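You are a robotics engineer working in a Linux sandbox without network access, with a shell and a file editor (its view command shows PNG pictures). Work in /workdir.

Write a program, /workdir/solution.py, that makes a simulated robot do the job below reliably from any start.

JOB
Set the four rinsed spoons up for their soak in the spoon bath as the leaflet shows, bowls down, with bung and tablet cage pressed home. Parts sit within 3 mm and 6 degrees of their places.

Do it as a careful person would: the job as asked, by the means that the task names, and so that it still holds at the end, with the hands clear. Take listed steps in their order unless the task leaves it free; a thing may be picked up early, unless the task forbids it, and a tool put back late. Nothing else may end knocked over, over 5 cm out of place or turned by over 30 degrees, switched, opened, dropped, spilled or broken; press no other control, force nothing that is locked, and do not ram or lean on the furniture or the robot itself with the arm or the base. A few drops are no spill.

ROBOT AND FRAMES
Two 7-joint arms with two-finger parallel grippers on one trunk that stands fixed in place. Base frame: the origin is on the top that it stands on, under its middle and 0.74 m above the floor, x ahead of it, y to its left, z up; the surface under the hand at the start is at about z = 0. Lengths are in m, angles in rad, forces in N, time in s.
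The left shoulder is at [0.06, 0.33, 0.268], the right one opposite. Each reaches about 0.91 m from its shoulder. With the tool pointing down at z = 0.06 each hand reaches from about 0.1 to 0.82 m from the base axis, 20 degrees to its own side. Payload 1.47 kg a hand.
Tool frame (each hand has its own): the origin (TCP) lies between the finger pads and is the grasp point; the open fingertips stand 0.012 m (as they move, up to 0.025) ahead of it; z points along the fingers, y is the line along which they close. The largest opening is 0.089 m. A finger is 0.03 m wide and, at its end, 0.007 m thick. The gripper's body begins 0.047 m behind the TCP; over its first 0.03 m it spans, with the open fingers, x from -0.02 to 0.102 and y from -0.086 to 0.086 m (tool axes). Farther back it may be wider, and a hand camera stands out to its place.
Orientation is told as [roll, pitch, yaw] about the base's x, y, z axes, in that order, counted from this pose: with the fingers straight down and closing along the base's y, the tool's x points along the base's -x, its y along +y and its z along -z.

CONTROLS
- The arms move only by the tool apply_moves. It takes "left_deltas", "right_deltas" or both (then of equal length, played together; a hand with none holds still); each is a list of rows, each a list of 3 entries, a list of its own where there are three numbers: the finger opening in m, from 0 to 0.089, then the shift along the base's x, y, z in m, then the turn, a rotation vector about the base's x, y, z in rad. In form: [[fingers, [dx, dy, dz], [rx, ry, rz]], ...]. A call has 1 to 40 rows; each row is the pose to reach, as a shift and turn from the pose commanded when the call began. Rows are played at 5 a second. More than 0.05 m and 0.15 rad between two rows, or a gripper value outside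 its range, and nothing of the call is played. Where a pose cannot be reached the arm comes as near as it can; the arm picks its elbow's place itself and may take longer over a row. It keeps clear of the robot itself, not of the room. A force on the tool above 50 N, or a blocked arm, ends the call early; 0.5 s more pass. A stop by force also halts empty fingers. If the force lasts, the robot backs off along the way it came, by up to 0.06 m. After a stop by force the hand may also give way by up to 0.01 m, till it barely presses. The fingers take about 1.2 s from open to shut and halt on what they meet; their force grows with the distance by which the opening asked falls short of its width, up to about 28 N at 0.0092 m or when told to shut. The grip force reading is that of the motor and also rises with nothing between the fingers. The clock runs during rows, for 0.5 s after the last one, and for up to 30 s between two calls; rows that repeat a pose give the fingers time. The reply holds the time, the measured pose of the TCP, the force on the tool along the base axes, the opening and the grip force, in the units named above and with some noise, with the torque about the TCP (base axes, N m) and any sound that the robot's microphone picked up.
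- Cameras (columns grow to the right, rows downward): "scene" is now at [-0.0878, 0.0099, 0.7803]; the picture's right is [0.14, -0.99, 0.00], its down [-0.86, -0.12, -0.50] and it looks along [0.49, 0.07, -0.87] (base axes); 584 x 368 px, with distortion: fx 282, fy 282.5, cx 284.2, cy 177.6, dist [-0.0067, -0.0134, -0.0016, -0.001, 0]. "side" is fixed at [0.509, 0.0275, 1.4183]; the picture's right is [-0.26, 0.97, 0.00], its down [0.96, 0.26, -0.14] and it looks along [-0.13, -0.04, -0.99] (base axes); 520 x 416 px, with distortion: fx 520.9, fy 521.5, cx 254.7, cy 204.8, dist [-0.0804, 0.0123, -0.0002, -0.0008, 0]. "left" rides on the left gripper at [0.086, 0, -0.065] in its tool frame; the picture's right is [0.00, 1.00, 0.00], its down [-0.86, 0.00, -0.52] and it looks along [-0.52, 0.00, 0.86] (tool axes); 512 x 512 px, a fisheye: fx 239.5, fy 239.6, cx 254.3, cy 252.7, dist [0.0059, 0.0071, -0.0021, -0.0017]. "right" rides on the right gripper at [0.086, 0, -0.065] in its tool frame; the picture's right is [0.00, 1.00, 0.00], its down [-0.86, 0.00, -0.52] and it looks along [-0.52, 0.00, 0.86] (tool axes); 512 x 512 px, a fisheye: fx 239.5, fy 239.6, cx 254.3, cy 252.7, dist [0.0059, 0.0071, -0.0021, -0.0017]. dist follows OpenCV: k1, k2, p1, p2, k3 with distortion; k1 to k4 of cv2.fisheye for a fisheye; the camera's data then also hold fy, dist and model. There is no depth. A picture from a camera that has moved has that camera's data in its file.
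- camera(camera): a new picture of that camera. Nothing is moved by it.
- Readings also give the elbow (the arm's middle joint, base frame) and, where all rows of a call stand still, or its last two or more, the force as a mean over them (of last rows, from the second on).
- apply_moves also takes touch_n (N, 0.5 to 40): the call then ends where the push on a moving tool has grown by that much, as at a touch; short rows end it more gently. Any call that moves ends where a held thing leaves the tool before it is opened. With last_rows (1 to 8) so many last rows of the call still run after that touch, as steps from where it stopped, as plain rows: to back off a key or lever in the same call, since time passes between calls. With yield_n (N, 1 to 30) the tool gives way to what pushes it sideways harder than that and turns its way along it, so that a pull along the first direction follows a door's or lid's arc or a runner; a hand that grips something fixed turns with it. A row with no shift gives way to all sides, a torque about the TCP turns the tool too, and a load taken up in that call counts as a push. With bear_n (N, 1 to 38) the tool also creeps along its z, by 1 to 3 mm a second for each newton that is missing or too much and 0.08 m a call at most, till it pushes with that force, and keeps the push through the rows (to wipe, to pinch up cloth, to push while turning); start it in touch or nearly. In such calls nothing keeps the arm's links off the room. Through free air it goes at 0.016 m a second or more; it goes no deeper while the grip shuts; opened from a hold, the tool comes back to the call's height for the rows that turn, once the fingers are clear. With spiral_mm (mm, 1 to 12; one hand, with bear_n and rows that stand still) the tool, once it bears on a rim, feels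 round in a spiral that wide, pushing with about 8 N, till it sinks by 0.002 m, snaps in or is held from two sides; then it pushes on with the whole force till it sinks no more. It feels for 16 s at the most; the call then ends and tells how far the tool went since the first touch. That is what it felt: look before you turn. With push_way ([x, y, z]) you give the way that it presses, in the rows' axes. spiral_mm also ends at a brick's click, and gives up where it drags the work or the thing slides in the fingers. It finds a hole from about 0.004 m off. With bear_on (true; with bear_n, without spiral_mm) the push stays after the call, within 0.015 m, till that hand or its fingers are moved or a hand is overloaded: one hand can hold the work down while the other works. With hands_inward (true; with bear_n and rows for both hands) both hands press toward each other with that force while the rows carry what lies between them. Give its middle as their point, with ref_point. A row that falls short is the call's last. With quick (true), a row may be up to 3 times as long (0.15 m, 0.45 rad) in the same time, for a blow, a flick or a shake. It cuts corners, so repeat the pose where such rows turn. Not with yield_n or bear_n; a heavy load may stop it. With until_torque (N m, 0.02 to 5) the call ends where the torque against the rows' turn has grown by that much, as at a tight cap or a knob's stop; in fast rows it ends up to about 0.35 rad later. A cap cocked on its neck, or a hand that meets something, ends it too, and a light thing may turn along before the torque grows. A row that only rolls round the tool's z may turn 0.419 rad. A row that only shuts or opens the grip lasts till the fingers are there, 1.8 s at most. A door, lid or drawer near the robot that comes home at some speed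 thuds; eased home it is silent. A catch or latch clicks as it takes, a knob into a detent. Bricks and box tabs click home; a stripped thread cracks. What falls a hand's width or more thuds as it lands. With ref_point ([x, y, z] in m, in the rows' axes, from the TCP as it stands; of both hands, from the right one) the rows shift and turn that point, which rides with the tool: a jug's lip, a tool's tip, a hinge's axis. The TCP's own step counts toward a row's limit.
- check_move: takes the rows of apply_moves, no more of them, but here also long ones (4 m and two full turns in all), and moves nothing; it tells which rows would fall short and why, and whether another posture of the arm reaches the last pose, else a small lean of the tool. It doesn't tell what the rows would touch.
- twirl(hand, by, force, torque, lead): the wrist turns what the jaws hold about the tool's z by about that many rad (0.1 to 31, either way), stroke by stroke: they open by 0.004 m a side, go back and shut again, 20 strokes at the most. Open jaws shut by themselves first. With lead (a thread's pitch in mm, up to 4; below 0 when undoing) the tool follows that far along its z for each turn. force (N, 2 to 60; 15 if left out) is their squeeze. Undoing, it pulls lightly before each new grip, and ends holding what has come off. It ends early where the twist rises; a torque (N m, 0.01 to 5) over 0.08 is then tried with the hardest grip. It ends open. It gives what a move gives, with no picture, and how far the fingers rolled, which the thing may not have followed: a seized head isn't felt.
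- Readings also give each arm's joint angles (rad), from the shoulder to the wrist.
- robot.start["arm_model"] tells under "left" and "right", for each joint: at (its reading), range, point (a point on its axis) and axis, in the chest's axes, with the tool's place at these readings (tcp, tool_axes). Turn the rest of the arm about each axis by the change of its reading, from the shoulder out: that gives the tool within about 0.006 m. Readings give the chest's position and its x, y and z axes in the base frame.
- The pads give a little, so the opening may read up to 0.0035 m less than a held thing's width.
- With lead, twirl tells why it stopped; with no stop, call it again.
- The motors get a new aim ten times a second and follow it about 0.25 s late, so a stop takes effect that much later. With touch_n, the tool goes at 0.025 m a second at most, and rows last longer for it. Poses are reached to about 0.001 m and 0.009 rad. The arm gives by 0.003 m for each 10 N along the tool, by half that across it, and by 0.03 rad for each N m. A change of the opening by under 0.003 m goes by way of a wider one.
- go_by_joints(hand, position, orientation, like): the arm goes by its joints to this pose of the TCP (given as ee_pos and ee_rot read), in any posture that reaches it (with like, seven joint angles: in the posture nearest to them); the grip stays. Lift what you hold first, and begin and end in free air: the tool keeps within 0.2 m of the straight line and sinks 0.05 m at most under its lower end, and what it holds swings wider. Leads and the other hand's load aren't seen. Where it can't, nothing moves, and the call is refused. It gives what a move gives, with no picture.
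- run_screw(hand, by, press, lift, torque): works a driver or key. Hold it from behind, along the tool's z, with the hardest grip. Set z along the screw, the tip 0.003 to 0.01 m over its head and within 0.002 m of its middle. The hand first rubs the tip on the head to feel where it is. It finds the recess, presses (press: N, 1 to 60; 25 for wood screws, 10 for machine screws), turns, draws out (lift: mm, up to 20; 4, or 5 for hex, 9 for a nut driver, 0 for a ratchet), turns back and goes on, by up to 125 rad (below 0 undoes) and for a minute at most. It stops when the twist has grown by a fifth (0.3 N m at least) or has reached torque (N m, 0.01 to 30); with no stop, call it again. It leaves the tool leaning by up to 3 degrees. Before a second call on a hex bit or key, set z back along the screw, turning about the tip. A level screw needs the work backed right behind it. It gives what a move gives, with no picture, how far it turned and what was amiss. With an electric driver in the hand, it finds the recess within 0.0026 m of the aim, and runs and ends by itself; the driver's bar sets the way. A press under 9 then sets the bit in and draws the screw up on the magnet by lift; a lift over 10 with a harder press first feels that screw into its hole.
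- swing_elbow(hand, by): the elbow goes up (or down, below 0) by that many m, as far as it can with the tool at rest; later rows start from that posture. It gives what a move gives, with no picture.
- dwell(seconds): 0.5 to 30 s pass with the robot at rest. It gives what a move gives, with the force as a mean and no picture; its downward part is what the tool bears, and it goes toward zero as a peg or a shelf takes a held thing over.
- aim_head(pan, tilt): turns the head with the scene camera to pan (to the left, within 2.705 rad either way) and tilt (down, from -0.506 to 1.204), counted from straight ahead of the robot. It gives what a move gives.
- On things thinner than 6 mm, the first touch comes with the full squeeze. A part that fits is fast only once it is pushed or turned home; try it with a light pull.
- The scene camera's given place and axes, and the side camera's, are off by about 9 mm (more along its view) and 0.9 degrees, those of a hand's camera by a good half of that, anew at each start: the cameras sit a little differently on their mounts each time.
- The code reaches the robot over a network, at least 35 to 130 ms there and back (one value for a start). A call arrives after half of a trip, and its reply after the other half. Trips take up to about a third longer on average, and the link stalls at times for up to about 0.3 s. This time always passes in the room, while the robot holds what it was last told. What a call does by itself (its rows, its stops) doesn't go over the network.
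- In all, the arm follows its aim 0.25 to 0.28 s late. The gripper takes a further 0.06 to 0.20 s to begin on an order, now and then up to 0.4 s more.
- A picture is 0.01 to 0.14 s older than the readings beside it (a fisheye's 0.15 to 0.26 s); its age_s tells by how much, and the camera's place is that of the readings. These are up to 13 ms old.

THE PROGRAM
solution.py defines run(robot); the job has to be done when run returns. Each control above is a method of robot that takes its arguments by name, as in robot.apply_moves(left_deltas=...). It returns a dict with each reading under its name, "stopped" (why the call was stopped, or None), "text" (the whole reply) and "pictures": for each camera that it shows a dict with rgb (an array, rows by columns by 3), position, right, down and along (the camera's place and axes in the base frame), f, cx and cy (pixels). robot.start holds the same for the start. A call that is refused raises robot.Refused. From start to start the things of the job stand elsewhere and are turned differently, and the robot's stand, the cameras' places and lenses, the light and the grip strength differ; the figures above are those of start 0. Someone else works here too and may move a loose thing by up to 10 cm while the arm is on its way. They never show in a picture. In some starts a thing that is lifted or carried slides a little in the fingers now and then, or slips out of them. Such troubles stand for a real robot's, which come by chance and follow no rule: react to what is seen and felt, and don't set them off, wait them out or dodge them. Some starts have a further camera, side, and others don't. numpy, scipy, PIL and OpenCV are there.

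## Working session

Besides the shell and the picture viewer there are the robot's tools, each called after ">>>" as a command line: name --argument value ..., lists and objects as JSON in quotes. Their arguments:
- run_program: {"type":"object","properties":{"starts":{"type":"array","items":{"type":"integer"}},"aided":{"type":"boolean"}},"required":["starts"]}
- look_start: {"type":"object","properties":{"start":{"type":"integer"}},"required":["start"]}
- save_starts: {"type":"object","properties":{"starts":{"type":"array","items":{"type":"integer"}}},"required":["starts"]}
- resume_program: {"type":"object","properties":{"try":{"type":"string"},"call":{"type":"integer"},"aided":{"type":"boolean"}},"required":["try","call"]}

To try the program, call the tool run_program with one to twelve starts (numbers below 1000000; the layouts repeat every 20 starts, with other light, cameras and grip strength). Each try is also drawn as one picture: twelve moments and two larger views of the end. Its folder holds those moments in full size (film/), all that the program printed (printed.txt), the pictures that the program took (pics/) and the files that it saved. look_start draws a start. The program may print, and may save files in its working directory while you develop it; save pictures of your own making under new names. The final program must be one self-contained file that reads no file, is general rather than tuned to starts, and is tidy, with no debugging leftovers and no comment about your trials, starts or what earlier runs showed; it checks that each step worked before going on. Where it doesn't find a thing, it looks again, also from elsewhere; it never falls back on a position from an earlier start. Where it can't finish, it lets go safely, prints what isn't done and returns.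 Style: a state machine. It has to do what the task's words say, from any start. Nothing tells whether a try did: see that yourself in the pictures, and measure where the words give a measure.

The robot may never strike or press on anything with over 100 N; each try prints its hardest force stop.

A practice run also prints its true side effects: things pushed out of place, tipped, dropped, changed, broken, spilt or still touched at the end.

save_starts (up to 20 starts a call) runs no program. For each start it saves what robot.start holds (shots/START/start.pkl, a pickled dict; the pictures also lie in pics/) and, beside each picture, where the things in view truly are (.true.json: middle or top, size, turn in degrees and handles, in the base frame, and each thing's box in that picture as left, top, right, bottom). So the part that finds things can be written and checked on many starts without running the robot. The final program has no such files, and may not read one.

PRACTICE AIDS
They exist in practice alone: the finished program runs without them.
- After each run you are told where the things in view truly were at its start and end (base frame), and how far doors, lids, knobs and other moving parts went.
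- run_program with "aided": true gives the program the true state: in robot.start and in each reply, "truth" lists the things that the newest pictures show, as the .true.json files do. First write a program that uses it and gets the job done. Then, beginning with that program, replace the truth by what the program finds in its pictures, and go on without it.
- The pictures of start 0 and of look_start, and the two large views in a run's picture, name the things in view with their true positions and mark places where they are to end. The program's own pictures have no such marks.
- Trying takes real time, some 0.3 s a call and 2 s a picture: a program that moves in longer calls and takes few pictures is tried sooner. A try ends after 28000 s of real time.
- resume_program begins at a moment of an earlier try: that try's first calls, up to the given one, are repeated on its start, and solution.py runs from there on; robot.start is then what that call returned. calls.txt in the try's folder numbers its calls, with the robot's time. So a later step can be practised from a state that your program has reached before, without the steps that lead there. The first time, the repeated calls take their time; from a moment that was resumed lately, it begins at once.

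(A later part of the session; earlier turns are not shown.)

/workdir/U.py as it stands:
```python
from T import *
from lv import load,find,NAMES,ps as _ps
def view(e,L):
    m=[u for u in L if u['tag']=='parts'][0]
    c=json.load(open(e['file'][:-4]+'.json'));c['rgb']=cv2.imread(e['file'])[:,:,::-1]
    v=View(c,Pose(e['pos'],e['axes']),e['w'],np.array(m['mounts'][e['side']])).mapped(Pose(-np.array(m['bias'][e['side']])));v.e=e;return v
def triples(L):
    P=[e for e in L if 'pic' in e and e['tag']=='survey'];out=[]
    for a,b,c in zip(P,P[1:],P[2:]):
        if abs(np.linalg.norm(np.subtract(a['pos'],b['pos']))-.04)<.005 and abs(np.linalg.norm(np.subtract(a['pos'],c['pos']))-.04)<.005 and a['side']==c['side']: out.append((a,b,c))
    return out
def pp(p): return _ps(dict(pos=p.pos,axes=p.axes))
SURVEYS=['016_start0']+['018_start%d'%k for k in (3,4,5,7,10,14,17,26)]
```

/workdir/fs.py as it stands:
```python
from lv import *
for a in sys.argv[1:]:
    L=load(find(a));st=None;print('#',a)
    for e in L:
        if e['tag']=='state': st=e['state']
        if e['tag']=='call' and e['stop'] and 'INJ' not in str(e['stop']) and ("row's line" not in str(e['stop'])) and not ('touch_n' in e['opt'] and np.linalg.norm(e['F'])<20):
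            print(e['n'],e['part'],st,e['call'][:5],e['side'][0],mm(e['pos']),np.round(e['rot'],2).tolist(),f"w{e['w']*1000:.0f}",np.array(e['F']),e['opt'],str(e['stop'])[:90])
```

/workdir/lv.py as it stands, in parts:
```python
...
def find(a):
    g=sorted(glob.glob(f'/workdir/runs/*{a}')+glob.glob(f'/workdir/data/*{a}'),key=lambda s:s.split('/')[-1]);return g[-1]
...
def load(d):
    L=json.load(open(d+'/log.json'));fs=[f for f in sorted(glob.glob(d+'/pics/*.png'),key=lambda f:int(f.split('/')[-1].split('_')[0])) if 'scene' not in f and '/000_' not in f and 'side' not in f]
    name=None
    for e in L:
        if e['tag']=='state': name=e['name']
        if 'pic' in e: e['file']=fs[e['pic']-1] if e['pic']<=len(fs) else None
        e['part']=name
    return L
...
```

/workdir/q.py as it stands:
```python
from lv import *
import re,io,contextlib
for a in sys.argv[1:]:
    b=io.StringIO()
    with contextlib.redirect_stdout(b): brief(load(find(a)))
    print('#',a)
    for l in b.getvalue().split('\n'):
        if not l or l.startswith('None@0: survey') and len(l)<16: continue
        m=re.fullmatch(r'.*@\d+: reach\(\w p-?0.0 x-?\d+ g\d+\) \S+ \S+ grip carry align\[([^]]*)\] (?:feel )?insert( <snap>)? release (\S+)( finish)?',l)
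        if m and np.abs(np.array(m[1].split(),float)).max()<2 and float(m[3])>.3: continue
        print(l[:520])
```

>>> run_program --starts '[64,65,67,68,69,70,71,72,73,74,75,77]'

```text
start 64: the program ran to its end; ended at 643 s after 483 calls; force stops 0; side effects: none; picture: runs/026_start64/film.png
truly, at the start (base frame, m): spoon bath middle [0.208, 0.02, 0.026], turned 17.0 degrees; sterilising tablet middle [0.321, 0.395, 0.007], turned 143.0 degrees; blue comb middle [0.284, 0.18, 0.021], turned 0.0 degrees; white comb middle [0.284, 0.225, 0.021], turned 0.0 degrees; steel weight bar middle [0.284, 0.27, 0.023], turned 0.0 degrees; white dosing spoon middle [0.284, -0.207, 0.034], turned 0.0 degrees; brown dosing spoon middle [0.284, -0.317, 0.034], turned 0.0 degrees; brown dosing spoon middle [0.284, -0.152, 0.034], turned 0.0 degrees; red dosing spoon middle [0.284, -0.262, 0.034], turned 0.0 degrees; drain bung middle [0.488, -0.209, 0.008], turned 79.0 degrees; tablet cage middle [0.384, 0.091, 0.009], turned -88.0 degrees; handle board middle [0.399, 0.435, 0.089], turned 0.0 degrees; spoon soak leaflet middle [0.606, 0.036, 0.133], turned -90.0 degrees; short divider middle [0.399, 0.475, 0.037], turned 0.0 degrees; green bottle cap middle [0.236, 0.38, 0.008], turned 90.0 degrees; short divider middle [0.399, 0.515, 0.037], turned 0.0 degrees
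truly, at the end (base frame, m): spoon bath middle [0.209, 0.02, 0.026], turned 17.0 degrees; sterilising tablet middle [0.167, -0.009, 0.013], turned -88.0 degrees; blue comb middle [0.199, 0.052, 0.023], turned 17.0 degrees; white comb middle [0.228, -0.043, 0.023], turned 17.0 degrees; steel weight bar middle [0.214, 0.004, 0.05], turned 17.0 degrees; white dosing spoon middle [0.143, 0.0, 0.036], turned 107.0 degrees; brown dosing spoon middle [0.233, 0.026, 0.036], turned 107.0 degrees; brown dosing spoon middle [0.187, 0.013, 0.036], turned 107.0 degrees; red dosing spoon middle [0.277, 0.039, 0.036], turned 107.0 degrees; drain bung middle [0.254, 0.043, 0.015], turned -152.0 degrees; tablet cage middle [0.167, -0.009, 0.015], turned -164.0 degrees; handle board middle [0.399, 0.435, 0.089], turned 0.0 degrees; short divider middle [0.399, 0.515, 0.037], turned 0.0 degrees; short divider middle [0.399, 0.475, 0.037], turned 0.0 degrees; yellow bottle cap middle [0.236, 0.52, 0.008], turned 90.0 degrees; gift box leaflet middle [0.513, -0.59, 0.133], turned -90.0 degrees
truly, parts that move: red gift box left lid wing turns from 90 (shut) to 0 (open) degrees: 0 at the start, 0 to 0 on the way, 0 at the end; red gift box lid turns from 90 (shut) to 0 (open) degrees: -0 at the start, -0 to -0 on the way, -0 at the end; red gift box lid flap turns from 90 (shut) to 0 (open) degrees: 0 at the start, 0 to 0 on the way, 0 at the end; red gift box left back ear turns from 90 (shut) to 0 (open) degrees: 0 at the start, 0 to 0 on the way, 0 at the end; red gift box left side turns from 90 (shut) to 0 (open) degrees: 0 at the start, 0 to 0 on the way, 0 at the end
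Done: all parts are in the bath.

start 65: the program ran to its end; ended at 991 s after 810 calls; force stops 0; side effects: none; picture: runs/026_start65/film.png
truly, at the start (base frame, m): spoon bath middle [0.2, 0.051, 0.026], turned -88.0 degrees; sterilising tablet middle [0.343, 0.131, 0.007], turned -109.0 degrees; blue comb middle [0.178, 0.191, 0.017], turned -2.0 degrees; white comb middle [0.234, 0.275, 0.021], turned 0.0 degrees; steel weight bar middle [0.234, 0.32, 0.023], turned 0.0 degrees; white dosing spoon middle [0.234, -0.158, 0.034], turned 0.0 degrees; brown dosing spoon middle [0.234, -0.268, 0.034], turned 0.0 degrees; brown dosing spoon middle [0.234, -0.102, 0.034], turned 0.0 degrees; red dosing spoon middle [0.234, -0.213, 0.034], turned 0.0 degrees; drain bung middle [0.36, 0.032, 0.008], turned 145.0 degrees; tablet cage middle [0.311, 0.412, 0.009], turned -111.0 degrees; spoon soak leaflet middle [0.57, 0.001, 0.133], turned -88.0 degrees; handle board middle [0.349, 0.485, 0.089], turned 0.0 degrees; short divider middle [0.349, 0.525, 0.037], turned 0.0 degrees; short divider middle [0.349, 0.565, 0.037], turned 0.0 degrees; tea carrier leaflet middle [0.578, 0.74, 0.133], turned -90.0 degrees
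truly, at the end (base frame, m): spoon bath middle [0.2, 0.053, 0.026], turned -88.0 degrees; sterilising tablet middle [0.181, 0.101, 0.013], turned -39.0 degrees; blue comb middle [0.234, 0.053, 0.023], turned 92.0 degrees; white comb middle [0.134, 0.049, 0.023], turned 92.0 degrees; steel weight bar middle [0.183, 0.053, 0.05], turned -88.0 degrees; white dosing spoon middle [0.198, 0.122, 0.036], turned 2.0 degrees; brown dosing spoon middle [0.2, 0.03, 0.036], turned 2.0 degrees; brown dosing spoon middle [0.199, 0.076, 0.036], turned 2.0 degrees; red dosing spoon middle [0.202, -0.017, 0.036], turned 2.0 degrees; drain bung middle [0.211, 0.003, 0.015], turned 102.0 degrees; tablet cage middle [0.182, 0.1, 0.015], turned -87.0 degrees; handle board middle [0.349, 0.485, 0.089], turned 0.0 degrees; gift box leaflet middle [0.463, -0.54, 0.133], turned -90.0 degrees; short divider middle [0.349, 0.525, 0.037], turned 0.0 degrees; short divider middle [0.349, 0.565, 0.037], turned 0.0 degrees; red gift box lid flap middle [0.301, -0.52, 0.002], turned to 0.0 degrees (shut 90.0, open 0.0)
truly, parts that move: red gift box lid flap turns from 90 (shut) to 0 (open) degrees: 0 at the start, 0 to 0 on the way, 0 at the end; red gift box lid turns from 90 (shut) to 0 (open) degrees: -0 at the start, -0 to -0 on the way, -0 at the end; red gift box left lid wing turns from 90 (shut) to 0 (open) degrees: 0 at the start, 0 to 0 on the way, 0 at the end; red gift box right back ear turns from 90 (shut) to 0 (open) degrees: 0 at the start, 0 to 0 on the way, 0 at the end; red gift box left back ear turns from 90 (shut) to 0 (open) degrees: 0 at the start, 0 to 0 on the way, 0 at the end; red gift box right lid wing turns from 90 (shut) to 0 (open) degrees: 0 at the start,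 0 to 0 on the way, 0 at the end; red gift box left side turns from 90 (shut) to 0 (open) degrees: 0 at the start, 0 to 0 on the way, 0 at the end; red gift box back wall turns from 90 (shut) to 0 (open) degrees: -0 at the start, -0 to -0 on the way, -0 at the end
Done: all parts are in the bath.

start 67: the program ran to its end; ended at 249 s after 343 calls; force stops 0; side effects: none; picture: runs/026_start67/film.png
truly, at the start (base frame, m): spoon bath middle [0.24, 0.034, 0.026], turned -83.0 degrees; sterilising tablet middle [0.466, 0.342, 0.007], turned -44.0 degrees; blue comb middle [0.284, 0.18, 0.021], turned 0.0 degrees; white comb middle [0.284, 0.225, 0.021], turned 0.0 degrees; steel weight bar middle [0.284, 0.27, 0.023], turned 0.0 degrees; white dosing spoon middle [0.284, -0.208, 0.034], turned 0.0 degrees; brown dosing spoon middle [0.284, -0.318, 0.034], turned 0.0 degrees; brown dosing spoon middle [0.284, -0.152, 0.034], turned 0.0 degrees; red dosing spoon middle [0.284, -0.263, 0.034], turned 0.0 degrees; drain bung middle [0.412, -0.216, 0.008], turned 30.0 degrees; tablet cage middle [0.137, 0.207, 0.009], turned -55.0 degrees; handle board middle [0.399, 0.435, 0.089], turned 0.0 degrees; spoon soak leaflet middle [0.601, -0.052, 0.133], turned -88.0 degrees; short divider middle [0.399, 0.475, 0.037], turned 0.0 degrees; green bottle cap middle [0.236, 0.38, 0.008], turned 90.0 degrees; short divider middle [0.399, 0.515, 0.037], turned 0.0 degrees
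truly, at the end (base frame, m): spoon bath middle [0.239, 0.034, 0.026], turned -83.0 degrees; sterilising tablet middle [0.218, 0.079, 0.013], turned -150.0 degrees; blue comb middle [0.284, 0.18, 0.021], turned 0.0 degrees; white comb middle [0.284, 0.225, 0.021], turned 0.0 degrees; steel weight bar middle [0.284, 0.27, 0.023], turned 0.0 degrees; white dosing spoon middle [0.284, -0.208, 0.034], turned 0.0 degrees; brown dosing spoon middle [0.284, -0.318, 0.034], turned 0.0 degrees; brown dosing spoon middle [0.284, -0.152, 0.034], turned 0.0 degrees; red dosing spoon middle [0.284, -0.263, 0.034], turned 0.0 degrees; drain bung middle [0.254, -0.015, 0.015], turned 60.0 degrees; tablet cage middle [0.137, 0.207, 0.009], turned -55.0 degrees; handle board middle [0.399, 0.435, 0.089], turned 0.0 degrees; short divider middle [0.399, 0.515, 0.037], turned 0.0 degrees; short divider middle [0.399, 0.475, 0.037], turned 0.0 degrees; yellow bottle cap middle [0.236, 0.52, 0.008], turned 90.0 degrees; green bottle cap middle [0.236, 0.45, 0.008], turned 90.0 degrees
truly, parts that move: red gift box left lid wing turns from 90 (shut) to 0 (open) degrees: 0 at the start, 0 to 0 on the way, 0 at the end; red gift box lid turns from 90 (shut) to 0 (open) degrees: -0 at the start, -0 to -0 on the way, -0 at the end; red gift box lid flap turns from 90 (shut) to 0 (open) degrees: 0 at the start, 0 to 0 on the way, 0 at the end; red gift box left back ear turns from 90 (shut) to 0 (open) degrees: 0 at the start, 0 to 0 on the way, 0 at the end
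Stopped: no way to take hold of the tablet cage.
Not in place: tablet cage, blue comb, white comb, white spoon, first brown spoon, second brown spoon, red spoon, weight bar.

start 68: the program ran to its end; ended at 616 s after 478 calls; force stops 0; side effects: none; picture: runs/026_start68/film.png
truly, at the start (base frame, m): spoon bath middle [0.22, 0.014, 0.026], turned -71.0 degrees; sterilising tablet middle [0.397, -0.059, 0.007], turned -157.0 degrees; blue comb middle [0.284, 0.18, 0.021], turned 0.0 degrees; white comb middle [0.284, 0.225, 0.021], turned 0.0 degrees; steel weight bar middle [0.309, 0.3, 0.019], turned 5.0 degrees; white dosing spoon middle [0.284, -0.208, 0.034], turned 0.0 degrees; brown dosing spoon middle [0.284, -0.318, 0.034], turned 0.0 degrees; brown dosing spoon middle [0.284, -0.152, 0.034], turned 0.0 degrees; red dosing spoon middle [0.284, -0.263, 0.034], turned 0.0 degrees; drain bung middle [0.413, -0.143, 0.008], turned -105.0 degrees; tablet cage middle [0.542, 0.312, 0.009], turned 167.0 degrees; handle board middle [0.399, 0.435, 0.089], turned 0.0 degrees; spoon soak leaflet middle [0.621, -0.031, 0.133], turned -91.0 degrees; short divider middle [0.399, 0.475, 0.037], turned 0.0 degrees; green bottle cap middle [0.236, 0.38, 0.008], turned 90.0 degrees; short divider middle [0.399, 0.515, 0.037], turned 0.0 degrees
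truly, at the end (base frame, m): spoon bath middle [0.22, 0.013, 0.026], turned -71.0 degrees; sterilising tablet middle [0.189, 0.053, 0.013], turned 155.0 degrees; blue comb middle [0.252, 0.025, 0.023], turned -71.0 degrees; white comb middle [0.157, -0.008, 0.023], turned -71.0 degrees; steel weight bar middle [0.205, 0.008, 0.05], turned -72.0 degrees; white dosing spoon middle [0.196, 0.079, 0.036], turned 19.0 degrees; brown dosing spoon middle [0.227, -0.009, 0.036], turned 19.0 degrees; brown dosing spoon middle [0.212, 0.036, 0.036], turned 19.0 degrees; red dosing spoon middle [0.243, -0.054, 0.036], turned 19.0 degrees; drain bung middle [0.245, -0.031, 0.015], turned -19.0 degrees; tablet cage middle [0.189, 0.053, 0.015], turned 106.0 degrees; handle board middle [0.399, 0.435, 0.089], turned 0.0 degrees; short divider middle [0.399, 0.515, 0.037], turned 0.0 degrees; short divider middle [0.399, 0.475, 0.037], turned 0.0 degrees; yellow bottle cap middle [0.236, 0.52, 0.008], turned 90.0 degrees; gift box leaflet middle [0.513, -0.59, 0.133], turned -90.0 degrees
truly, parts that move: red gift box left lid wing turns from 90 (shut) to 0 (open) degrees: 0 at the start, 0 to 0 on the way, 0 at the end; red gift box lid turns from 90 (shut) to 0 (open) degrees: -0 at the start, -0 to -0 on the way, -0 at the end; red gift box lid flap turns from 90 (shut) to 0 (open) degrees: 0 at the start, 0 to 0 on the way, 0 at the end; red gift box left back ear turns from 90 (shut) to 0 (open) degrees: 0 at the start, 0 to 0 on the way, 0 at the end; red gift box left side turns from 90 (shut) to 0 (open) degrees: 0 at the start, 0 to 0 on the way, 0 at the end
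Done: all parts are in the bath.

start 69: the program ran to its end; ended at 616 s after 473 calls; force stops 0; side effects: none; picture: runs/026_start69/film.png
truly, at the start (base frame, m): spoon bath middle [0.252, 0.026, 0.026], turned -97.0 degrees; sterilising tablet middle [0.469, 0.019, 0.007], turned -79.0 degrees; blue comb middle [0.284, 0.18, 0.021], turned 0.0 degrees; white comb middle [0.284, 0.225, 0.021], turned 0.0 degrees; steel weight bar middle [0.287, 0.315, 0.019], turned 14.0 degrees; white dosing spoon middle [0.284, -0.208, 0.034], turned 0.0 degrees; brown dosing spoon middle [0.284, -0.318, 0.034], turned 0.0 degrees; brown dosing spoon middle [0.284, -0.152, 0.034], turned 0.0 degrees; red dosing spoon middle [0.284, -0.263, 0.034], turned 0.0 degrees; drain bung middle [0.406, -0.037, 0.008], turned 128.0 degrees; tablet cage middle [0.429, 0.22, 0.009], turned 6.0 degrees; handle board middle [0.399, 0.435, 0.089], turned 0.0 degrees; spoon soak leaflet middle [0.611, 0.113, 0.133], turned -91.0 degrees; short divider middle [0.399, 0.475, 0.037], turned 0.0 degrees; green bottle cap middle [0.236, 0.38, 0.008], turned 90.0 degrees; short divider middle [0.399, 0.515, 0.037], turned 0.0 degrees
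truly, at the end (base frame, m): spoon bath middle [0.251, 0.027, 0.026], turned -97.0 degrees; sterilising tablet middle [0.24, 0.077, 0.013], turned -41.0 degrees; blue comb middle [0.285, 0.023, 0.023], turned -97.0 degrees; white comb middle [0.186, 0.035, 0.023], turned -97.0 degrees; steel weight bar middle [0.235, 0.028, 0.05], turned -97.0 degrees; white dosing spoon middle [0.259, 0.098, 0.036], turned -7.0 degrees; brown dosing spoon middle [0.248, 0.004, 0.036], turned -6.0 degrees; brown dosing spoon middle [0.254, 0.051, 0.036], turned -6.0 degrees; red dosing spoon middle [0.243, -0.043, 0.036], turned -7.0 degrees; drain bung middle [0.254, -0.023, 0.015], turned 54.0 degrees; tablet cage middle [0.24, 0.077, 0.015], turned 85.0 degrees; handle board middle [0.399, 0.435, 0.089], turned 0.0 degrees; short divider middle [0.399, 0.515, 0.037], turned 0.0 degrees; short divider middle [0.399, 0.475, 0.037], turned 0.0 degrees; yellow bottle cap middle [0.236, 0.52, 0.008], turned 90.0 degrees; gift box leaflet middle [0.513, -0.59, 0.133], turned -90.0 degrees
truly, parts that move: red gift box left lid wing turns from 90 (shut) to 0 (open) degrees: 0 at the start, 0 to 0 on the way, 0 at the end; red gift box lid turns from 90 (shut) to 0 (open) degrees: -0 at the start, -0 to -0 on the way, -0 at the end; red gift box lid flap turns from 90 (shut) to 0 (open) degrees: 0 at the start, 0 to 0 on the way, 0 at the end; red gift box left back ear turns from 90 (shut) to 0 (open) degrees: 0 at the start, 0 to 0 on the way, 0 at the end; red gift box left side turns from 90 (shut) to 0 (open) degrees: 0 at the start, 0 to 0 on the way, 0 at the end
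Done: all parts are in the bath.

start 70: the program ran to its end; ended at 623 s after 498 calls; force stops 0; side effects: none; picture: runs/026_start70/film.png
truly, at the start (base frame, m): spoon bath middle [0.304, 0.014, 0.026], turned 86.0 degrees; sterilising tablet middle [0.098, 0.247, 0.007], turned -16.0 degrees; blue comb middle [0.284, 0.18, 0.021], turned 0.0 degrees; white comb middle [0.284, 0.225, 0.021], turned 0.0 degrees; steel weight bar middle [0.284, 0.27, 0.023], turned 0.0 degrees; white dosing spoon middle [0.284, -0.208, 0.034], turned 0.0 degrees; brown dosing spoon middle [0.284, -0.318, 0.034], turned 0.0 degrees; brown dosing spoon middle [0.284, -0.152, 0.034], turned 0.0 degrees; red dosing spoon middle [0.284, -0.263, 0.034], turned 0.0 degrees; drain bung middle [0.486, -0.283, 0.008], turned 88.0 degrees; tablet cage middle [0.457, 0.337, 0.009], turned 115.0 degrees; spoon soak leaflet middle [0.619, -0.011, 0.133], turned -87.0 degrees; handle board middle [0.399, 0.435, 0.089], turned 0.0 degrees; short divider middle [0.399, 0.475, 0.037], turned 0.0 degrees; short divider middle [0.399, 0.515, 0.037], turned 0.0 degrees; green bottle cap middle [0.236, 0.38, 0.008], turned 90.0 degrees
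truly, at the end (base frame, m): spoon bath middle [0.303, 0.014, 0.026], turned 86.0 degrees; sterilising tablet middle [0.315, -0.034, 0.013], turned -43.0 degrees; blue comb middle [0.27, 0.017, 0.023], turned -94.0 degrees; white comb middle [0.37, 0.009, 0.023], turned -94.0 degrees; steel weight bar middle [0.319, 0.013, 0.05], turned -94.0 degrees; white dosing spoon middle [0.297, -0.056, 0.036], turned 176.0 degrees; brown dosing spoon middle [0.304, 0.037, 0.036], turned 176.0 degrees; brown dosing spoon middle [0.301, -0.009, 0.036], turned 176.0 degrees; red dosing spoon middle [0.308, 0.085, 0.036], turned 176.0 degrees; drain bung middle [0.298, 0.065, 0.015], turned 55.0 degrees; tablet cage middle [0.316, -0.035, 0.015], turned 84.0 degrees; handle board middle [0.399, 0.435, 0.089], turned 0.0 degrees; short divider middle [0.399, 0.515, 0.037], turned 0.0 degrees; short divider middle [0.399, 0.475, 0.037], turned 0.0 degrees; yellow bottle cap middle [0.236, 0.52, 0.008], turned 90.0 degrees; gift box leaflet middle [0.513, -0.59, 0.133], turned -90.0 degrees
truly, parts that move: red gift box left lid wing turns from 90 (shut) to 0 (open) degrees: 0 at the start, 0 to 0 on the way, 0 at the end; red gift box lid turns from 90 (shut) to 0 (open) degrees: -0 at the start, -0 to -0 on the way, -0 at the end; red gift box lid flap turns from 90 (shut) to 0 (open) degrees: 0 at the start, 0 to 0 on the way, 0 at the end; red gift box left back ear turns from 90 (shut) to 0 (open) degrees: 0 at the start, 0 to 0 on the way, 0 at the end; red gift box left side turns from 90 (shut) to 0 (open) degrees: 0 at the start, 0 to 0 on the way, 0 at the end
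Done: all parts are in the bath.

start 71: the program ran to its end; ended at 624 s after 484 calls; force stops 0; side effects: none; picture: runs/026_start71/film.png
truly, at the start (base frame, m): spoon bath middle [0.235, 0.072, 0.026], turned 84.0 degrees; sterilising tablet middle [0.411, 0.4, 0.007], turned -164.0 degrees; blue comb middle [0.334, 0.23, 0.021], turned 0.0 degrees; white comb middle [0.334, 0.275, 0.021], turned 0.0 degrees; steel weight bar middle [0.241, 0.339, 0.019], turned 11.0 degrees; white dosing spoon middle [0.334, -0.157, 0.034], turned 0.0 degrees; brown dosing spoon middle [0.334, -0.267, 0.034], turned 0.0 degrees; brown dosing spoon middle [0.334, -0.102, 0.034], turned 0.0 degrees; red dosing spoon middle [0.334, -0.212, 0.034], turned 0.0 degrees; drain bung middle [0.503, 0.05, 0.008], turned -57.0 degrees; tablet cage middle [0.43, 0.101, 0.009], turned -90.0 degrees; spoon soak leaflet middle [0.678, 0.05, 0.133], turned -90.0 degrees; handle board middle [0.449, 0.485, 0.089], turned 0.0 degrees; green bottle cap middle [0.286, 0.43, 0.008], turned 90.0 degrees; yellow bottle cap middle [0.214, 0.43, 0.008], turned 90.0 degrees; red gift box left lid wing middle [0.32, -0.405, 0.002], turned to 0.0 degrees (shut 90.0, open 0.0)
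truly, at the end (base frame, m): spoon bath middle [0.234, 0.072, 0.026], turned 85.0 degrees; sterilising tablet middle [0.244, 0.024, 0.013], turned -166.0 degrees; blue comb middle [0.2, 0.076, 0.023], turned -95.0 degrees; white comb middle [0.299, 0.066, 0.023], turned -95.0 degrees; steel weight bar middle [0.25, 0.072, 0.05], turned -96.0 degrees; white dosing spoon middle [0.228, 0.003, 0.036], turned 174.0 degrees; brown dosing spoon middle [0.236, 0.096, 0.036], turned 175.0 degrees; brown dosing spoon middle [0.232, 0.05, 0.036], turned 175.0 degrees; red dosing spoon middle [0.241, 0.142, 0.036], turned 175.0 degrees; drain bung middle [0.23, 0.123, 0.015], turned -17.0 degrees; tablet cage middle [0.245, 0.023, 0.015], turned -96.0 degrees; handle board middle [0.449, 0.485, 0.089], turned 0.0 degrees; green bottle cap middle [0.286, 0.5, 0.008], turned 90.0 degrees; short divider middle [0.449, 0.525, 0.037], turned 0.0 degrees; yellow bottle cap middle [0.286, 0.57, 0.008], turned 90.0 degrees; green bottle cap middle [0.286, 0.43, 0.008], turned 90.0 degrees
truly, parts that move: red gift box left lid wing turns from 90 (shut) to 0 (open) degrees: 0 at the start, 0 to 0 on the way, 0 at the end; red gift box lid turns from 90 (shut) to 0 (open) degrees: -0 at the start, -0 to -0 on the way, -0 at the end; red gift box back wall turns from 90 (shut) to 0 (open) degrees: -0 at the start, -0 to -0 on the way, -0 at the end; red gift box lid flap turns from 90 (shut) to 0 (open) degrees: 0 at the start, 0 to 0 on the way, 0 at the end; red gift box left back ear turns from 90 (shut) to 0 (open) degrees: 0 at the start, 0 to 0 on the way, 0 at the end; red gift box left side turns from 90 (shut) to 0 (open) degrees: 0 at the start, 0 to 0 on the way, 0 at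 the end; red gift box left front ear turns from 90 (shut) to 0 (open) degrees: -0 at the start, -0 to -0 on the way, -0 at the end
Done: all parts are in the bath.

start 72: the program ran to its end; ended at 628 s after 484 calls; force stops 0; side effects: none; picture: runs/026_start72/film.png
truly, at the start (base frame, m): spoon bath middle [0.34, 0.01, 0.026], turned 8.0 degrees; sterilising tablet middle [0.475, 0.206, 0.007], turned 86.0 degrees; blue comb middle [0.334, 0.18, 0.021], turned 0.0 degrees; white comb middle [0.334, 0.225, 0.021], turned 0.0 degrees; steel weight bar middle [0.334, 0.27, 0.023], turned 0.0 degrees; white dosing spoon middle [0.334, -0.207, 0.034], turned 0.0 degrees; brown dosing spoon middle [0.334, -0.317, 0.034], turned 0.0 degrees; brown dosing spoon middle [0.334, -0.152, 0.034], turned 0.0 degrees; red dosing spoon middle [0.334, -0.262, 0.034], turned 0.0 degrees; drain bung middle [0.525, 0.138, 0.008], turned -152.0 degrees; tablet cage middle [0.538, 0.288, 0.009], turned -107.0 degrees; handle board middle [0.449, 0.435, 0.089], turned 0.0 degrees; green bottle cap middle [0.286, 0.38, 0.008], turned 90.0 degrees; short divider middle [0.449, 0.475, 0.037], turned 0.0 degrees; yellow bottle cap middle [0.214, 0.38, 0.008], turned 90.0 degrees; green bottle cap middle [0.286, 0.45, 0.008], turned 90.0 degrees
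truly, at the end (base frame, m): spoon bath middle [0.339, 0.011, 0.026], turned 9.0 degrees; sterilising tablet middle [0.294, -0.011, 0.013], turned -18.0 degrees; blue comb middle [0.334, 0.044, 0.023], turned 9.0 degrees; white comb middle [0.349, -0.055, 0.023], turned 9.0 degrees; steel weight bar middle [0.341, -0.005, 0.05], turned 9.0 degrees; white dosing spoon middle [0.269, 0.0, 0.036], turned 98.0 degrees; brown dosing spoon middle [0.361, 0.014, 0.036], turned 98.0 degrees; brown dosing spoon middle [0.316, 0.008, 0.036], turned 98.0 degrees; red dosing spoon middle [0.41, 0.02, 0.036], turned 99.0 degrees; drain bung middle [0.388, 0.027, 0.015], turned -165.0 degrees; tablet cage middle [0.294, -0.012, 0.015], turned -171.0 degrees; handle board middle [0.449, 0.435, 0.089], turned 0.0 degrees; yellow bottle cap middle [0.286, 0.52, 0.008], turned 90.0 degrees; green bottle cap middle [0.286, 0.45, 0.008], turned 90.0 degrees; short divider middle [0.449, 0.515, 0.037], turned 0.0 degrees; short divider middle [0.449, 0.475, 0.037], turned 0.0 degrees
truly, parts that move: red gift box left lid wing turns from 90 (shut) to 0 (open) degrees: 0 at the start, 0 to 0 on the way, 0 at the end; red gift box lid turns from 90 (shut) to 0 (open) degrees: -0 at the start, -0 to -0 on the way, -0 at the end; red gift box left back ear turns from 90 (shut) to 0 (open) degrees: 0 at the start, 0 to 0 on the way, 0 at the end; red gift box back wall turns from 90 (shut) to 0 (open) degrees: -0 at the start, -0 to -0 on the way, -0 at the end; red gift box lid flap turns from 90 (shut) to 0 (open) degrees: 0 at the start, 0 to 0 on the way, 0 at the end; red gift box left side turns from 90 (shut) to 0 (open) degrees: 0 at the start, 0 to 0 on the way, 0 at the end
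Done: all parts are in the bath.

start 73: the program ran to its end; ended at 608 s after 473 calls; force stops 0; side effects: none; picture: runs/026_start73/film.png
truly, at the start (base frame, m): spoon bath middle [0.283, 0.012, 0.026], turned -88.0 degrees; sterilising tablet middle [0.46, 0.022, 0.007], turned -177.0 degrees; blue comb middle [0.364, 0.149, 0.017], turned 4.0 degrees; white comb middle [0.284, 0.225, 0.021], turned 0.0 degrees; steel weight bar middle [0.284, 0.27, 0.023], turned 0.0 degrees; white dosing spoon middle [0.284, -0.207, 0.034], turned 0.0 degrees; brown dosing spoon middle [0.284, -0.317, 0.034], turned 0.0 degrees; brown dosing spoon middle [0.284, -0.152, 0.034], turned 0.0 degrees; red dosing spoon middle [0.284, -0.262, 0.034], turned 0.0 degrees; drain bung middle [0.478, -0.229, 0.008], turned -97.0 degrees; tablet cage middle [0.461, 0.078, 0.009], turned 91.0 degrees; spoon soak leaflet middle [0.612, 0.124, 0.133], turned -87.0 degrees; handle board middle [0.399, 0.435, 0.089], turned 0.0 degrees; short divider middle [0.399, 0.475, 0.037], turned 0.0 degrees; green bottle cap middle [0.236, 0.38, 0.008], turned 90.0 degrees; short divider middle [0.399, 0.515, 0.037], turned 0.0 degrees
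truly, at the end (base frame, m): spoon bath middle [0.283, 0.012, 0.026], turned -87.0 degrees; sterilising tablet middle [0.265, 0.059, 0.013], turned -175.0 degrees; blue comb middle [0.317, 0.012, 0.023], turned 92.0 degrees; white comb middle [0.217, 0.009, 0.023], turned -88.0 degrees; steel weight bar middle [0.266, 0.012, 0.05], turned -88.0 degrees; white dosing spoon middle [0.279, 0.082, 0.036], turned 3.0 degrees; brown dosing spoon middle [0.284, -0.012, 0.036], turned 2.0 degrees; brown dosing spoon middle [0.282, 0.035, 0.036], turned 2.0 degrees; red dosing spoon middle [0.285, -0.058, 0.036], turned 2.0 degrees; drain bung middle [0.294, -0.038, 0.015], turned -117.0 degrees; tablet cage middle [0.264, 0.059, 0.015], turned 90.0 degrees; handle board middle [0.399, 0.435, 0.089], turned 0.0 degrees; short divider middle [0.399, 0.515, 0.037], turned 0.0 degrees; short divider middle [0.399, 0.475, 0.037], turned 0.0 degrees; yellow bottle cap middle [0.236, 0.52, 0.008], turned 90.0 degrees; gift box leaflet middle [0.513, -0.59, 0.133], turned -90.0 degrees
truly, parts that move: red gift box left lid wing turns from 90 (shut) to 0 (open) degrees: 0 at the start, 0 to 0 on the way, 0 at the end; red gift box lid turns from 90 (shut) to 0 (open) degrees: -0 at the start, -0 to -0 on the way, -0 at the end; red gift box lid flap turns from 90 (shut) to 0 (open) degrees: 0 at the start, 0 to 0 on the way, 0 at the end; red gift box left back ear turns from 90 (shut) to 0 (open) degrees: 0 at the start, 0 to 0 on the way, 0 at the end; red gift box left side turns from 90 (shut) to 0 (open) degrees: 0 at the start, 0 to 0 on the way, 0 at the end
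Done: all parts are in the bath.

start 74: the program ran to its end; ended at 598 s after 474 calls; force stops 0; side effects: none; picture: runs/026_start74/film.png
truly, at the start (base frame, m): spoon bath middle [0.344, 0.046, 0.026], turned -92.0 degrees; sterilising tablet middle [0.339, 0.197, 0.007], turned -179.0 degrees; blue comb middle [0.284, 0.23, 0.021], turned 0.0 degrees; white comb middle [0.284, 0.275, 0.021], turned 0.0 degrees; steel weight bar middle [0.247, 0.365, 0.019], turned 6.0 degrees; white dosing spoon middle [0.284, -0.157, 0.034], turned 0.0 degrees; brown dosing spoon middle [0.284, -0.267, 0.034], turned 0.0 degrees; brown dosing spoon middle [0.284, -0.102, 0.034], turned 0.0 degrees; red dosing spoon middle [0.284, -0.212, 0.034], turned 0.0 degrees; drain bung middle [0.476, -0.146, 0.008], turned 3.0 degrees; tablet cage middle [0.397, 0.361, 0.009], turned -56.0 degrees; handle board middle [0.399, 0.485, 0.089], turned 0.0 degrees; short divider middle [0.399, 0.525, 0.037], turned 0.0 degrees; spoon soak leaflet middle [0.62, 0.162, 0.133], turned -92.0 degrees; green bottle cap middle [0.236, 0.43, 0.008], turned 90.0 degrees; short divider middle [0.399, 0.565, 0.037], turned 0.0 degrees
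truly, at the end (base frame, m): spoon bath middle [0.342, 0.046, 0.026], turned -93.0 degrees; sterilising tablet middle [0.327, 0.096, 0.013], turned 156.0 degrees; blue comb middle [0.376, 0.045, 0.023], turned -93.0 degrees; white comb middle [0.276, 0.049, 0.023], turned -93.0 degrees; steel weight bar middle [0.325, 0.047, 0.05], turned -93.0 degrees; white dosing spoon middle [0.346, 0.117, 0.036], turned -3.0 degrees; brown dosing spoon middle [0.34, 0.023, 0.036], turned -2.0 degrees; brown dosing spoon middle [0.344, 0.069, 0.036], turned -3.0 degrees; red dosing spoon middle [0.339, -0.023, 0.036], turned -2.0 degrees; drain bung middle [0.349, -0.004, 0.015], turned 22.0 degrees; tablet cage middle [0.328, 0.095, 0.015], turned -91.0 degrees; handle board middle [0.399, 0.485, 0.089], turned 0.0 degrees; short divider middle [0.399, 0.525, 0.037], turned 0.0 degrees; short divider middle [0.399, 0.565, 0.037], turned 0.0 degrees; gift box leaflet middle [0.513, -0.54, 0.133], turned -90.0 degrees; green bottle cap middle [0.236, 0.5, 0.008], turned 90.0 degrees
truly, parts that move: red gift box lid turns from 90 (shut) to 0 (open) degrees: -0 at the start, -0 to -0 on the way, -0 at the end; red gift box lid flap turns from 90 (shut) to 0 (open) degrees: 0 at the start, 0 to 0 on the way, 0 at the end; red gift box left lid wing turns from 90 (shut) to 0 (open) degrees: 0 at the start, 0 to 0 on the way, 0 at the end; red gift box back wall turns from 90 (shut) to 0 (open) degrees: -0 at the start, -0 to -0 on the way, -0 at the end; red gift box left back ear turns from 90 (shut) to 0 (open) degrees: 0 at the start, 0 to 0 on the way, 0 at the end; red gift box left side turns from 90 (shut) to 0 (open) degrees: 0 at the start, 0 to 0 on the way, 0 at the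 end
Done: all parts are in the bath.

start 75: the program ran to its end; ended at 613 s after 487 calls; force stops 0; side effects: none; picture: runs/026_start75/film.png
truly, at the start (base frame, m): spoon bath middle [0.317, -0.034, 0.026], turned -17.0 degrees; sterilising tablet middle [0.48, 0.109, 0.007], turned 81.0 degrees; blue comb middle [0.334, 0.13, 0.021], turned 0.0 degrees; white comb middle [0.334, 0.175, 0.021], turned 0.0 degrees; steel weight bar middle [0.334, 0.22, 0.023], turned 0.0 degrees; white dosing spoon middle [0.334, -0.257, 0.034], turned 0.0 degrees; brown dosing spoon middle [0.334, -0.367, 0.034], turned 0.0 degrees; brown dosing spoon middle [0.334, -0.202, 0.034], turned 0.0 degrees; red dosing spoon middle [0.334, -0.312, 0.034], turned 0.0 degrees; drain bung middle [0.383, -0.433, 0.008], turned 58.0 degrees; tablet cage middle [0.495, -0.027, 0.009], turned 11.0 degrees; spoon soak leaflet middle [0.665, -0.043, 0.133], turned -93.0 degrees; handle board middle [0.449, 0.385, 0.089], turned 0.0 degrees; red gift box left lid wing middle [0.32, -0.505, 0.002], turned to 0.0 degrees (shut 90.0, open 0.0); green bottle cap middle [0.286, 0.33, 0.008], turned 90.0 degrees; red gift box left back ear middle [0.228, -0.494, 0.002], turned to 0.0 degrees (shut 90.0, open 0.0)
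truly, at the end (base frame, m): spoon bath middle [0.317, -0.033, 0.026], turned -17.0 degrees; sterilising tablet middle [0.268, -0.035, 0.013], turned 41.0 degrees; blue comb middle [0.327, -0.001, 0.023], turned -17.0 degrees; white comb middle [0.298, -0.097, 0.023], turned -17.0 degrees; steel weight bar middle [0.312, -0.049, 0.05], turned -17.0 degrees; white dosing spoon middle [0.25, -0.013, 0.036], turned 73.0 degrees; brown dosing spoon middle [0.34, -0.04, 0.036], turned 73.0 degrees; brown dosing spoon middle [0.295, -0.026, 0.036], turned 73.0 degrees; red dosing spoon middle [0.384, -0.053, 0.036], turned 73.0 degrees; drain bung middle [0.368, -0.039, 0.015], turned 176.0 degrees; tablet cage middle [0.267, -0.035, 0.015], turned -16.0 degrees; handle board middle [0.449, 0.385, 0.089], turned 0.0 degrees; yellow bottle cap middle [0.286, 0.47, 0.008], turned 90.0 degrees; short divider middle [0.449, 0.465, 0.037], turned 0.0 degrees; red gift box left lid wing middle [0.32, -0.505, 0.002], turned to 0.0 degrees (shut 90.0, open 0.0); wooden bottle carrier middle [0.354, 0.62, 0.031], turned -90.0 degrees
truly, parts that move: red gift box left lid wing turns from 90 (shut) to 0 (open) degrees: 0 at the start, 0 to 0 on the way, 0 at the end; red gift box left back ear turns from 90 (shut) to 0 (open) degrees: 0 at the start, 0 to 0 on the way, 0 at the end; red gift box lid turns from 90 (shut) to 0 (open) degrees: -0 at the start, -0 to -0 on the way, -0 at the end; red gift box back wall turns from 90 (shut) to 0 (open) degrees: -0 at the start, -0 to -0 on the way, -0 at the end; red gift box lid flap turns from 90 (shut) to 0 (open) degrees: 0 at the start, 0 to 0 on the way, 0 at the end; red gift box left side turns from 90 (shut) to 0 (open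) degrees: 0 at the start, 0 to 0 on the way, 0 at the end
Done: all parts are in the bath.

start 77: the program ran to its end; ended at 4592 s after 3151 calls; force stops 0; side effects: none; picture: runs/026_start77/film.png
truly, at the start (base frame, m): spoon bath middle [0.265, 0.032, 0.026], turned -87.0 degrees; sterilising tablet middle [0.472, -0.097, 0.007], turned 83.0 degrees; blue comb middle [0.284, 0.18, 0.021], turned 0.0 degrees; white comb middle [0.284, 0.225, 0.021], turned 0.0 degrees; steel weight bar middle [0.242, 0.301, 0.019], turned 18.0 degrees; white dosing spoon middle [0.284, -0.207, 0.034], turned 0.0 degrees; brown dosing spoon middle [0.284, -0.317, 0.034], turned 0.0 degrees; brown dosing spoon middle [0.284, -0.152, 0.034], turned 0.0 degrees; red dosing spoon middle [0.284, -0.262, 0.034], turned 0.0 degrees; drain bung middle [0.194, -0.128, 0.008], turned 107.0 degrees; tablet cage middle [0.474, 0.195, 0.009], turned -163.0 degrees; handle board middle [0.399, 0.435, 0.089], turned 0.0 degrees; spoon soak leaflet middle [0.624, -0.026, 0.133], turned -91.0 degrees; short divider middle [0.399, 0.475, 0.037], turned 0.0 degrees; green bottle cap middle [0.236, 0.38, 0.008], turned 90.0 degrees; short divider middle [0.399, 0.515, 0.037], turned 0.0 degrees
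truly, at the end (base frame, m): spoon bath middle [0.265, 0.033, 0.026], turned -87.0 degrees; sterilising tablet middle [0.246, 0.08, 0.013], turned -71.0 degrees; blue comb middle [0.298, 0.036, 0.023], turned -87.0 degrees; white comb middle [0.2, 0.029, 0.023], turned -87.0 degrees; steel weight bar middle [0.242, 0.301, 0.019], turned 18.0 degrees; white dosing spoon middle [0.261, 0.105, 0.036], turned 4.0 degrees; brown dosing spoon middle [0.284, -0.317, 0.034], turned 0.0 degrees; brown dosing spoon middle [0.281, -0.101, 0.011], turned 0.0 degrees; red dosing spoon middle [0.284, -0.262, 0.034], turned 0.0 degrees; drain bung middle [0.277, -0.016, 0.015], turned 110.0 degrees; tablet cage middle [0.246, 0.081, 0.015], turned -87.0 degrees; handle board middle [0.399, 0.435, 0.089], turned 0.0 degrees; short divider middle [0.399, 0.515, 0.037], turned 0.0 degrees; short divider middle [0.399, 0.475, 0.037], turned 0.0 degrees; yellow bottle cap middle [0.236, 0.52, 0.008], turned 90.0 degrees; gift box leaflet middle [0.513, -0.59, 0.133], turned -90.0 degrees
truly, parts that move: red gift box left lid wing turns from 90 (shut) to 0 (open) degrees: 0 at the start, 0 to 0 on the way, 0 at the end; red gift box lid turns from 90 (shut) to 0 (open) degrees: -0 at the start, -0 to -0 on the way, -0 at the end; red gift box lid flap turns from 90 (shut) to 0 (open) degrees: 0 at the start, 0 to 0 on the way, 0 at the end; red gift box left back ear turns from 90 (shut) to 0 (open) degrees: 0 at the start, 0 to 0 on the way, 0 at the end; red gift box left side turns from 90 (shut) to 0 (open) degrees: 0 at the start, 0 to 0 on the way, 0 at the end; red gift box left front ear turns from 90 (shut) to 0 (open) degrees: -0 at the start, -0 to -0 on the way, -0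 at the end; red gift box back wall turns from 90 (shut) to 0 (open) degrees: -0 at the start, -0 to -0 on the way, -0 at the end
Stopped: the first brown spoon was not found.
Not in place: first brown spoon, second brown spoon, red spoon, weight bar.
```

```bash
cd /workdir; cp -r runs/026_* data/; python3 q.py $(cd data; ls -d 026_*) | grep -v "^red spoon@.*inspect [0-9. ]*$" | cut -c1-420 | grep -v "^weight bar@[0-9]*: reach([^)]*) [0-9. ]*grip carry align\[[^]]*\] feel insert release [0-9.]* inspect [0-9. ]*finish"
```

```text
# 026_start64
tablet@137: reach(l p-0.2 x-1 g6) 0.42 0.45 grip carry align[0.3 0.1 0. ] insert release 0.59
# 026_start65
blue comb@198: reach(r p0.0 x0 g5) 0.68 withdraw find q1.60/t180 q1.42/t180 reach(r PINCH p-0.0 x-47 g0) 0.44 0.43 grip offer take_over 0.52 0.57 carry align[2.  0.5 6.9] feel missed carry align[-2.1 -0.2  0.1] feel insert missed put_back find q3.50/t179 q3.06/t180 reach(r PINCH p-0.0 x-0 g24) 0.71 0.68 grip offer take_over 0.48 0.50 carry align[-0.9  0.6 -0.1] feel insert release 0.63
white comb@554: reach(l p-0.2 x25 g8) 0.47 0.44 grip carry align[ 0.2 -0.8  0. ] feel insert release 0.56
weight bar@744: reach(l p-0.2 x5 g10) 0.49 0.52 grip carry align[-0.   0.4 -0.1] feel missed carry align[0.  0.1 0.2] feel insert release 0.57 inspect 0.65 0.57 0.63 0.71 finish
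# 026_start67
tablet cage@168: reach GIVEUP stop finish
# 026_start68
# 026_start69
# 026_start70
tablet@134: reach(l p-0.4 x7 g12) 0.59 0.61 grip carry align[-0.4 -0.1 -0.2] insert release 0.47
# 026_start71
# 026_start72
# 026_start73
# 026_start74
# 026_start75
# 026_start77
bung@101: reach(r p-0.2 x0 g-0) 0.62 0.51 grip withdraw find q0.60/t0 q0.61/t0 reach(l p0.2 x0 g0) 0.31 0.36 grip withdraw find q0.55/t166 q0.50/t0 q0.54/t168 q0.49/t0 q0.51/t0 q0.49/t0 q0.11/t77 q0.22/t180 q0.32/t175 q0.28/t178 q0.21/t176 refused359 refused360 q0.18/t86 q0.27/t146 reach(l p-0.2 x0 g0) 0.64 0.52 grip withdraw find q0.56/t169 q0.44/t169 q0.59/t169 q0.43/t167 q0.47/t172 q0.41/t172 !521:stopped in row 3
blue comb@992: reach(l p0.0 x0 g8) 0.65 0.67 grip carry align[-4.  -1.2 -0.2] feel insert release 0.61
white spoon@1069: reach(r p0.0 x12 g6) 0.58 0.59 grip carry align dropped find q1.18/t162 q1.00/t162 inspect reach(l PINCH p-0.0 x-72 g20) 0.55 0.55 grip offer take_over 0.37 0.41 carry align[-0.6  0.  -0.6] insert release 0.63
first brown spoon@1192: reach(r p0.0 x12 g6) 0.71 0.70 grip carry !1212:stopped in row 8 (right h put_back dropped find q1.90/t0 q1.56/t0 inspect 0.67 reach(r p0.0 x12 g-7) 0.74 0.74 grip withdraw find q0.89/t0 q0.79/t0 reach(r p0.0 x12 g-7) 0.79 0.78 grip withdraw find q0.69/t0 q0.62/t0 reach(l p0.0 x12 g-7) 0.73 0.70 grip withdraw find q0.62/t0 q0.56/t0 reach(l p0.0 x12 g-7) 0.74 0.75 grip withdraw find q0.48/t0 q0
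```

```bash
cd /workdir; python3 fs.py $(cd data; ls -d 026_*) | cut -c1-170; cat W.py
```

```text
# 026_start64
# 026_start65
# 026_start67
# 026_start68
# 026_start69
# 026_start70
# 026_start71
# 026_start72
# 026_start73
# 026_start74
# 026_start75
# 026_start77
521 bung find apply l [ 199.2 -196.3  234.8] [-0.01, 0.45, 1.88] w78 [ 2.1  6.4 -7.5] {} stopped in row 3 (left hand): the arm was blocked (arm near the other arm); the c
1212 first brown spoon carry apply r [279.3  -0.  108.4] [0.01, 0.0, -3.1] w0 [-0.1  0.1 -0.5] {} stopped in row 8 (right hand): the held thing left the tool; the command
from U import *
from fake import Fake
def world(d,n=None):
    """Job with the table as it was at the last find/inspect/reach state up to call n"""
    dd=find(d);L=load(dd);m=[u for u in L if u['tag']=='parts'][0]
    j=Job(Fake('data/012_start4',int(d.split('start')[1])%20));T=j.table
    z=np.load(dd+'/clutter.npz');T.clutter=z['clutter'].astype(float);T.fixtures=z['fixtures'].astype(float);T.bath=Pose(**m['bath'])
    for p in T.parts:
        q=m['poses'][p.name];p.origin=p.pose=q and Pose(**q)
    T.overview=[view(t[0],L) for t in triples(L)]
    S=[e for e in L if e['tag']=='state' and 'poses' in e and n is not None and e['n']<=n]
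    if S:
        e=S[-1];T.bath=Pose(**e['bath'])
        for p in T.parts:
            q=e['poses'][p.name];p.pose=q and Pose(**q);p.seated=p.name in e['seated']
            if p.name==e['name']: j.part=p;p.level=e['level']
    return j,T,L
```

```bash
cd /workdir; python3 lv.py 026_start67 166 185 | cut -c1-200; python3 - <<'EOF'
from lv import *
L=load(find('026_start67'))
from collections import Counter
print(Counter(e['text'][:260] for e in L if e['tag']=='check' and e['n']>168).most_common(8))
EOF
```

```text
166 apply l t224 [217.8  77.2 159.6] [0.0, 0.0, 1.85] w59.6 [ 0.7 -0.3  0.3]
168 pic 42 l
   bath True [240.   34.1  -0.3] y-83.2 t0.0
   refine tablet [219.4  79.3   5.8] y-105.7 t0.0 0.47
168 == choose tablet [219.4  79.3   5.8] y-105.7 t0.0
168 == reach tablet cage [137.2 207.7   0. ] y124.5 t0.0
169 apply l t228 [218.9  79.3 280. ] [0.0, 0.0, 1.85] w59.6 [ 0.1 -0.1 -0.7]
170 go_by l t230 [299.4 500.5 358.8] [0.0, 0.0, 1.9] w59.6 [-0.5  1.5  0.3]
171 check right hand would fall short: row 1 (row 1: the arm would meet the othe
172 check right hand would fall short: row 1 (row 1: the arm would meet the othe
173 check right hand would fall short: row 1 (row 1: the arm would meet the othe
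174 check right hand would fall short: row 1 (row 1: the arm would meet the othe
175 check right hand would fall short: row 1 (row 1: the arm would meet the othe
176 check right hand would fall short: row 1 (row 1: the arm would meet the othe
177 check right hand would fall short: row 1 (row 1: the arm would meet the othe
178 check right hand would fall short: row 1 (row 1: the arm would meet the othe
179 check right hand would fall short: row 1 (row 1: the arm would meet the othe
180 check right hand would fall short: row 1 (row 1: the arm would meet the othe
181 check right hand would fall short: row 1 (row 1: the arm would meet the othe
182 check right hand would fall short: row 1 (row 1: the arm would meet the othe
183 check right hand would fall short: row 1 (row 1: the arm would meet the othe
184 check right hand would fall short: row 1 (row 1: the arm would meet the othe
185 check right hand would fall short: row 1 (row 1: the arm would meet the othe
[('every row is in reach', 23), ('right hand would fall short: row 1 (row 1: the arm would meet the other arm; short by 0.044 m and 0.14 rad; no clear posture reaches the last pose from here; it does with the tool turned by [0.052, 0.262, 0.0] rad about the base axes)', 6), ('right hand would fall short: row 1 (row 1: the arm would meet the other arm; short by 0.038 m and 0.087 rad; no clear posture reaches the last pose from here; it does with the tool turned by [0.227, -0.122, 0.0] rad about the base axes)', 4), ('right hand would fall short: row 1 (row 1: the arm would meet the other arm; short by 0.038 m and 0.105 rad; no clear posture reaches the last pose from here; it does with the tool turned by [-0.017, 0.262, 0.0] rad about the base axes)', 4), ('right hand would fall short: row 1 (row 1: the arm would meet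 the other arm; short by 0.041 m and 0.122 rad; no clear posture reaches the last pose from here; it does with the tool turned by [0.122, 0.227, 0.0] rad about the base axes)', 4), ('right hand would fall short: row 1 (row 1: the arm would meet the other arm; short by 0.04 m and 0.052 rad; no clear posture reaches the last pose from here; it does with the tool turned by [0.244, 0.087, 0.0] rad about the base axes)', 4), ('right hand would fall short: row 1 (row 1: the arm would meet the other arm; short by 0.04 m and 0.035 rad; no clear posture reaches the last pose from here; it does with the tool turned by [0.227, 0.14, 0.0] rad about the base axes)', 4), ('right hand would fall short: row 1 (row 1: the arm would meet the other arm; short by 0.04 m and 0.017 rad; no clear posture reaches the last pose from here; it does with the tool turned by [0.175, 0.192, 0.0] rad about the base axes)', 4)]
```

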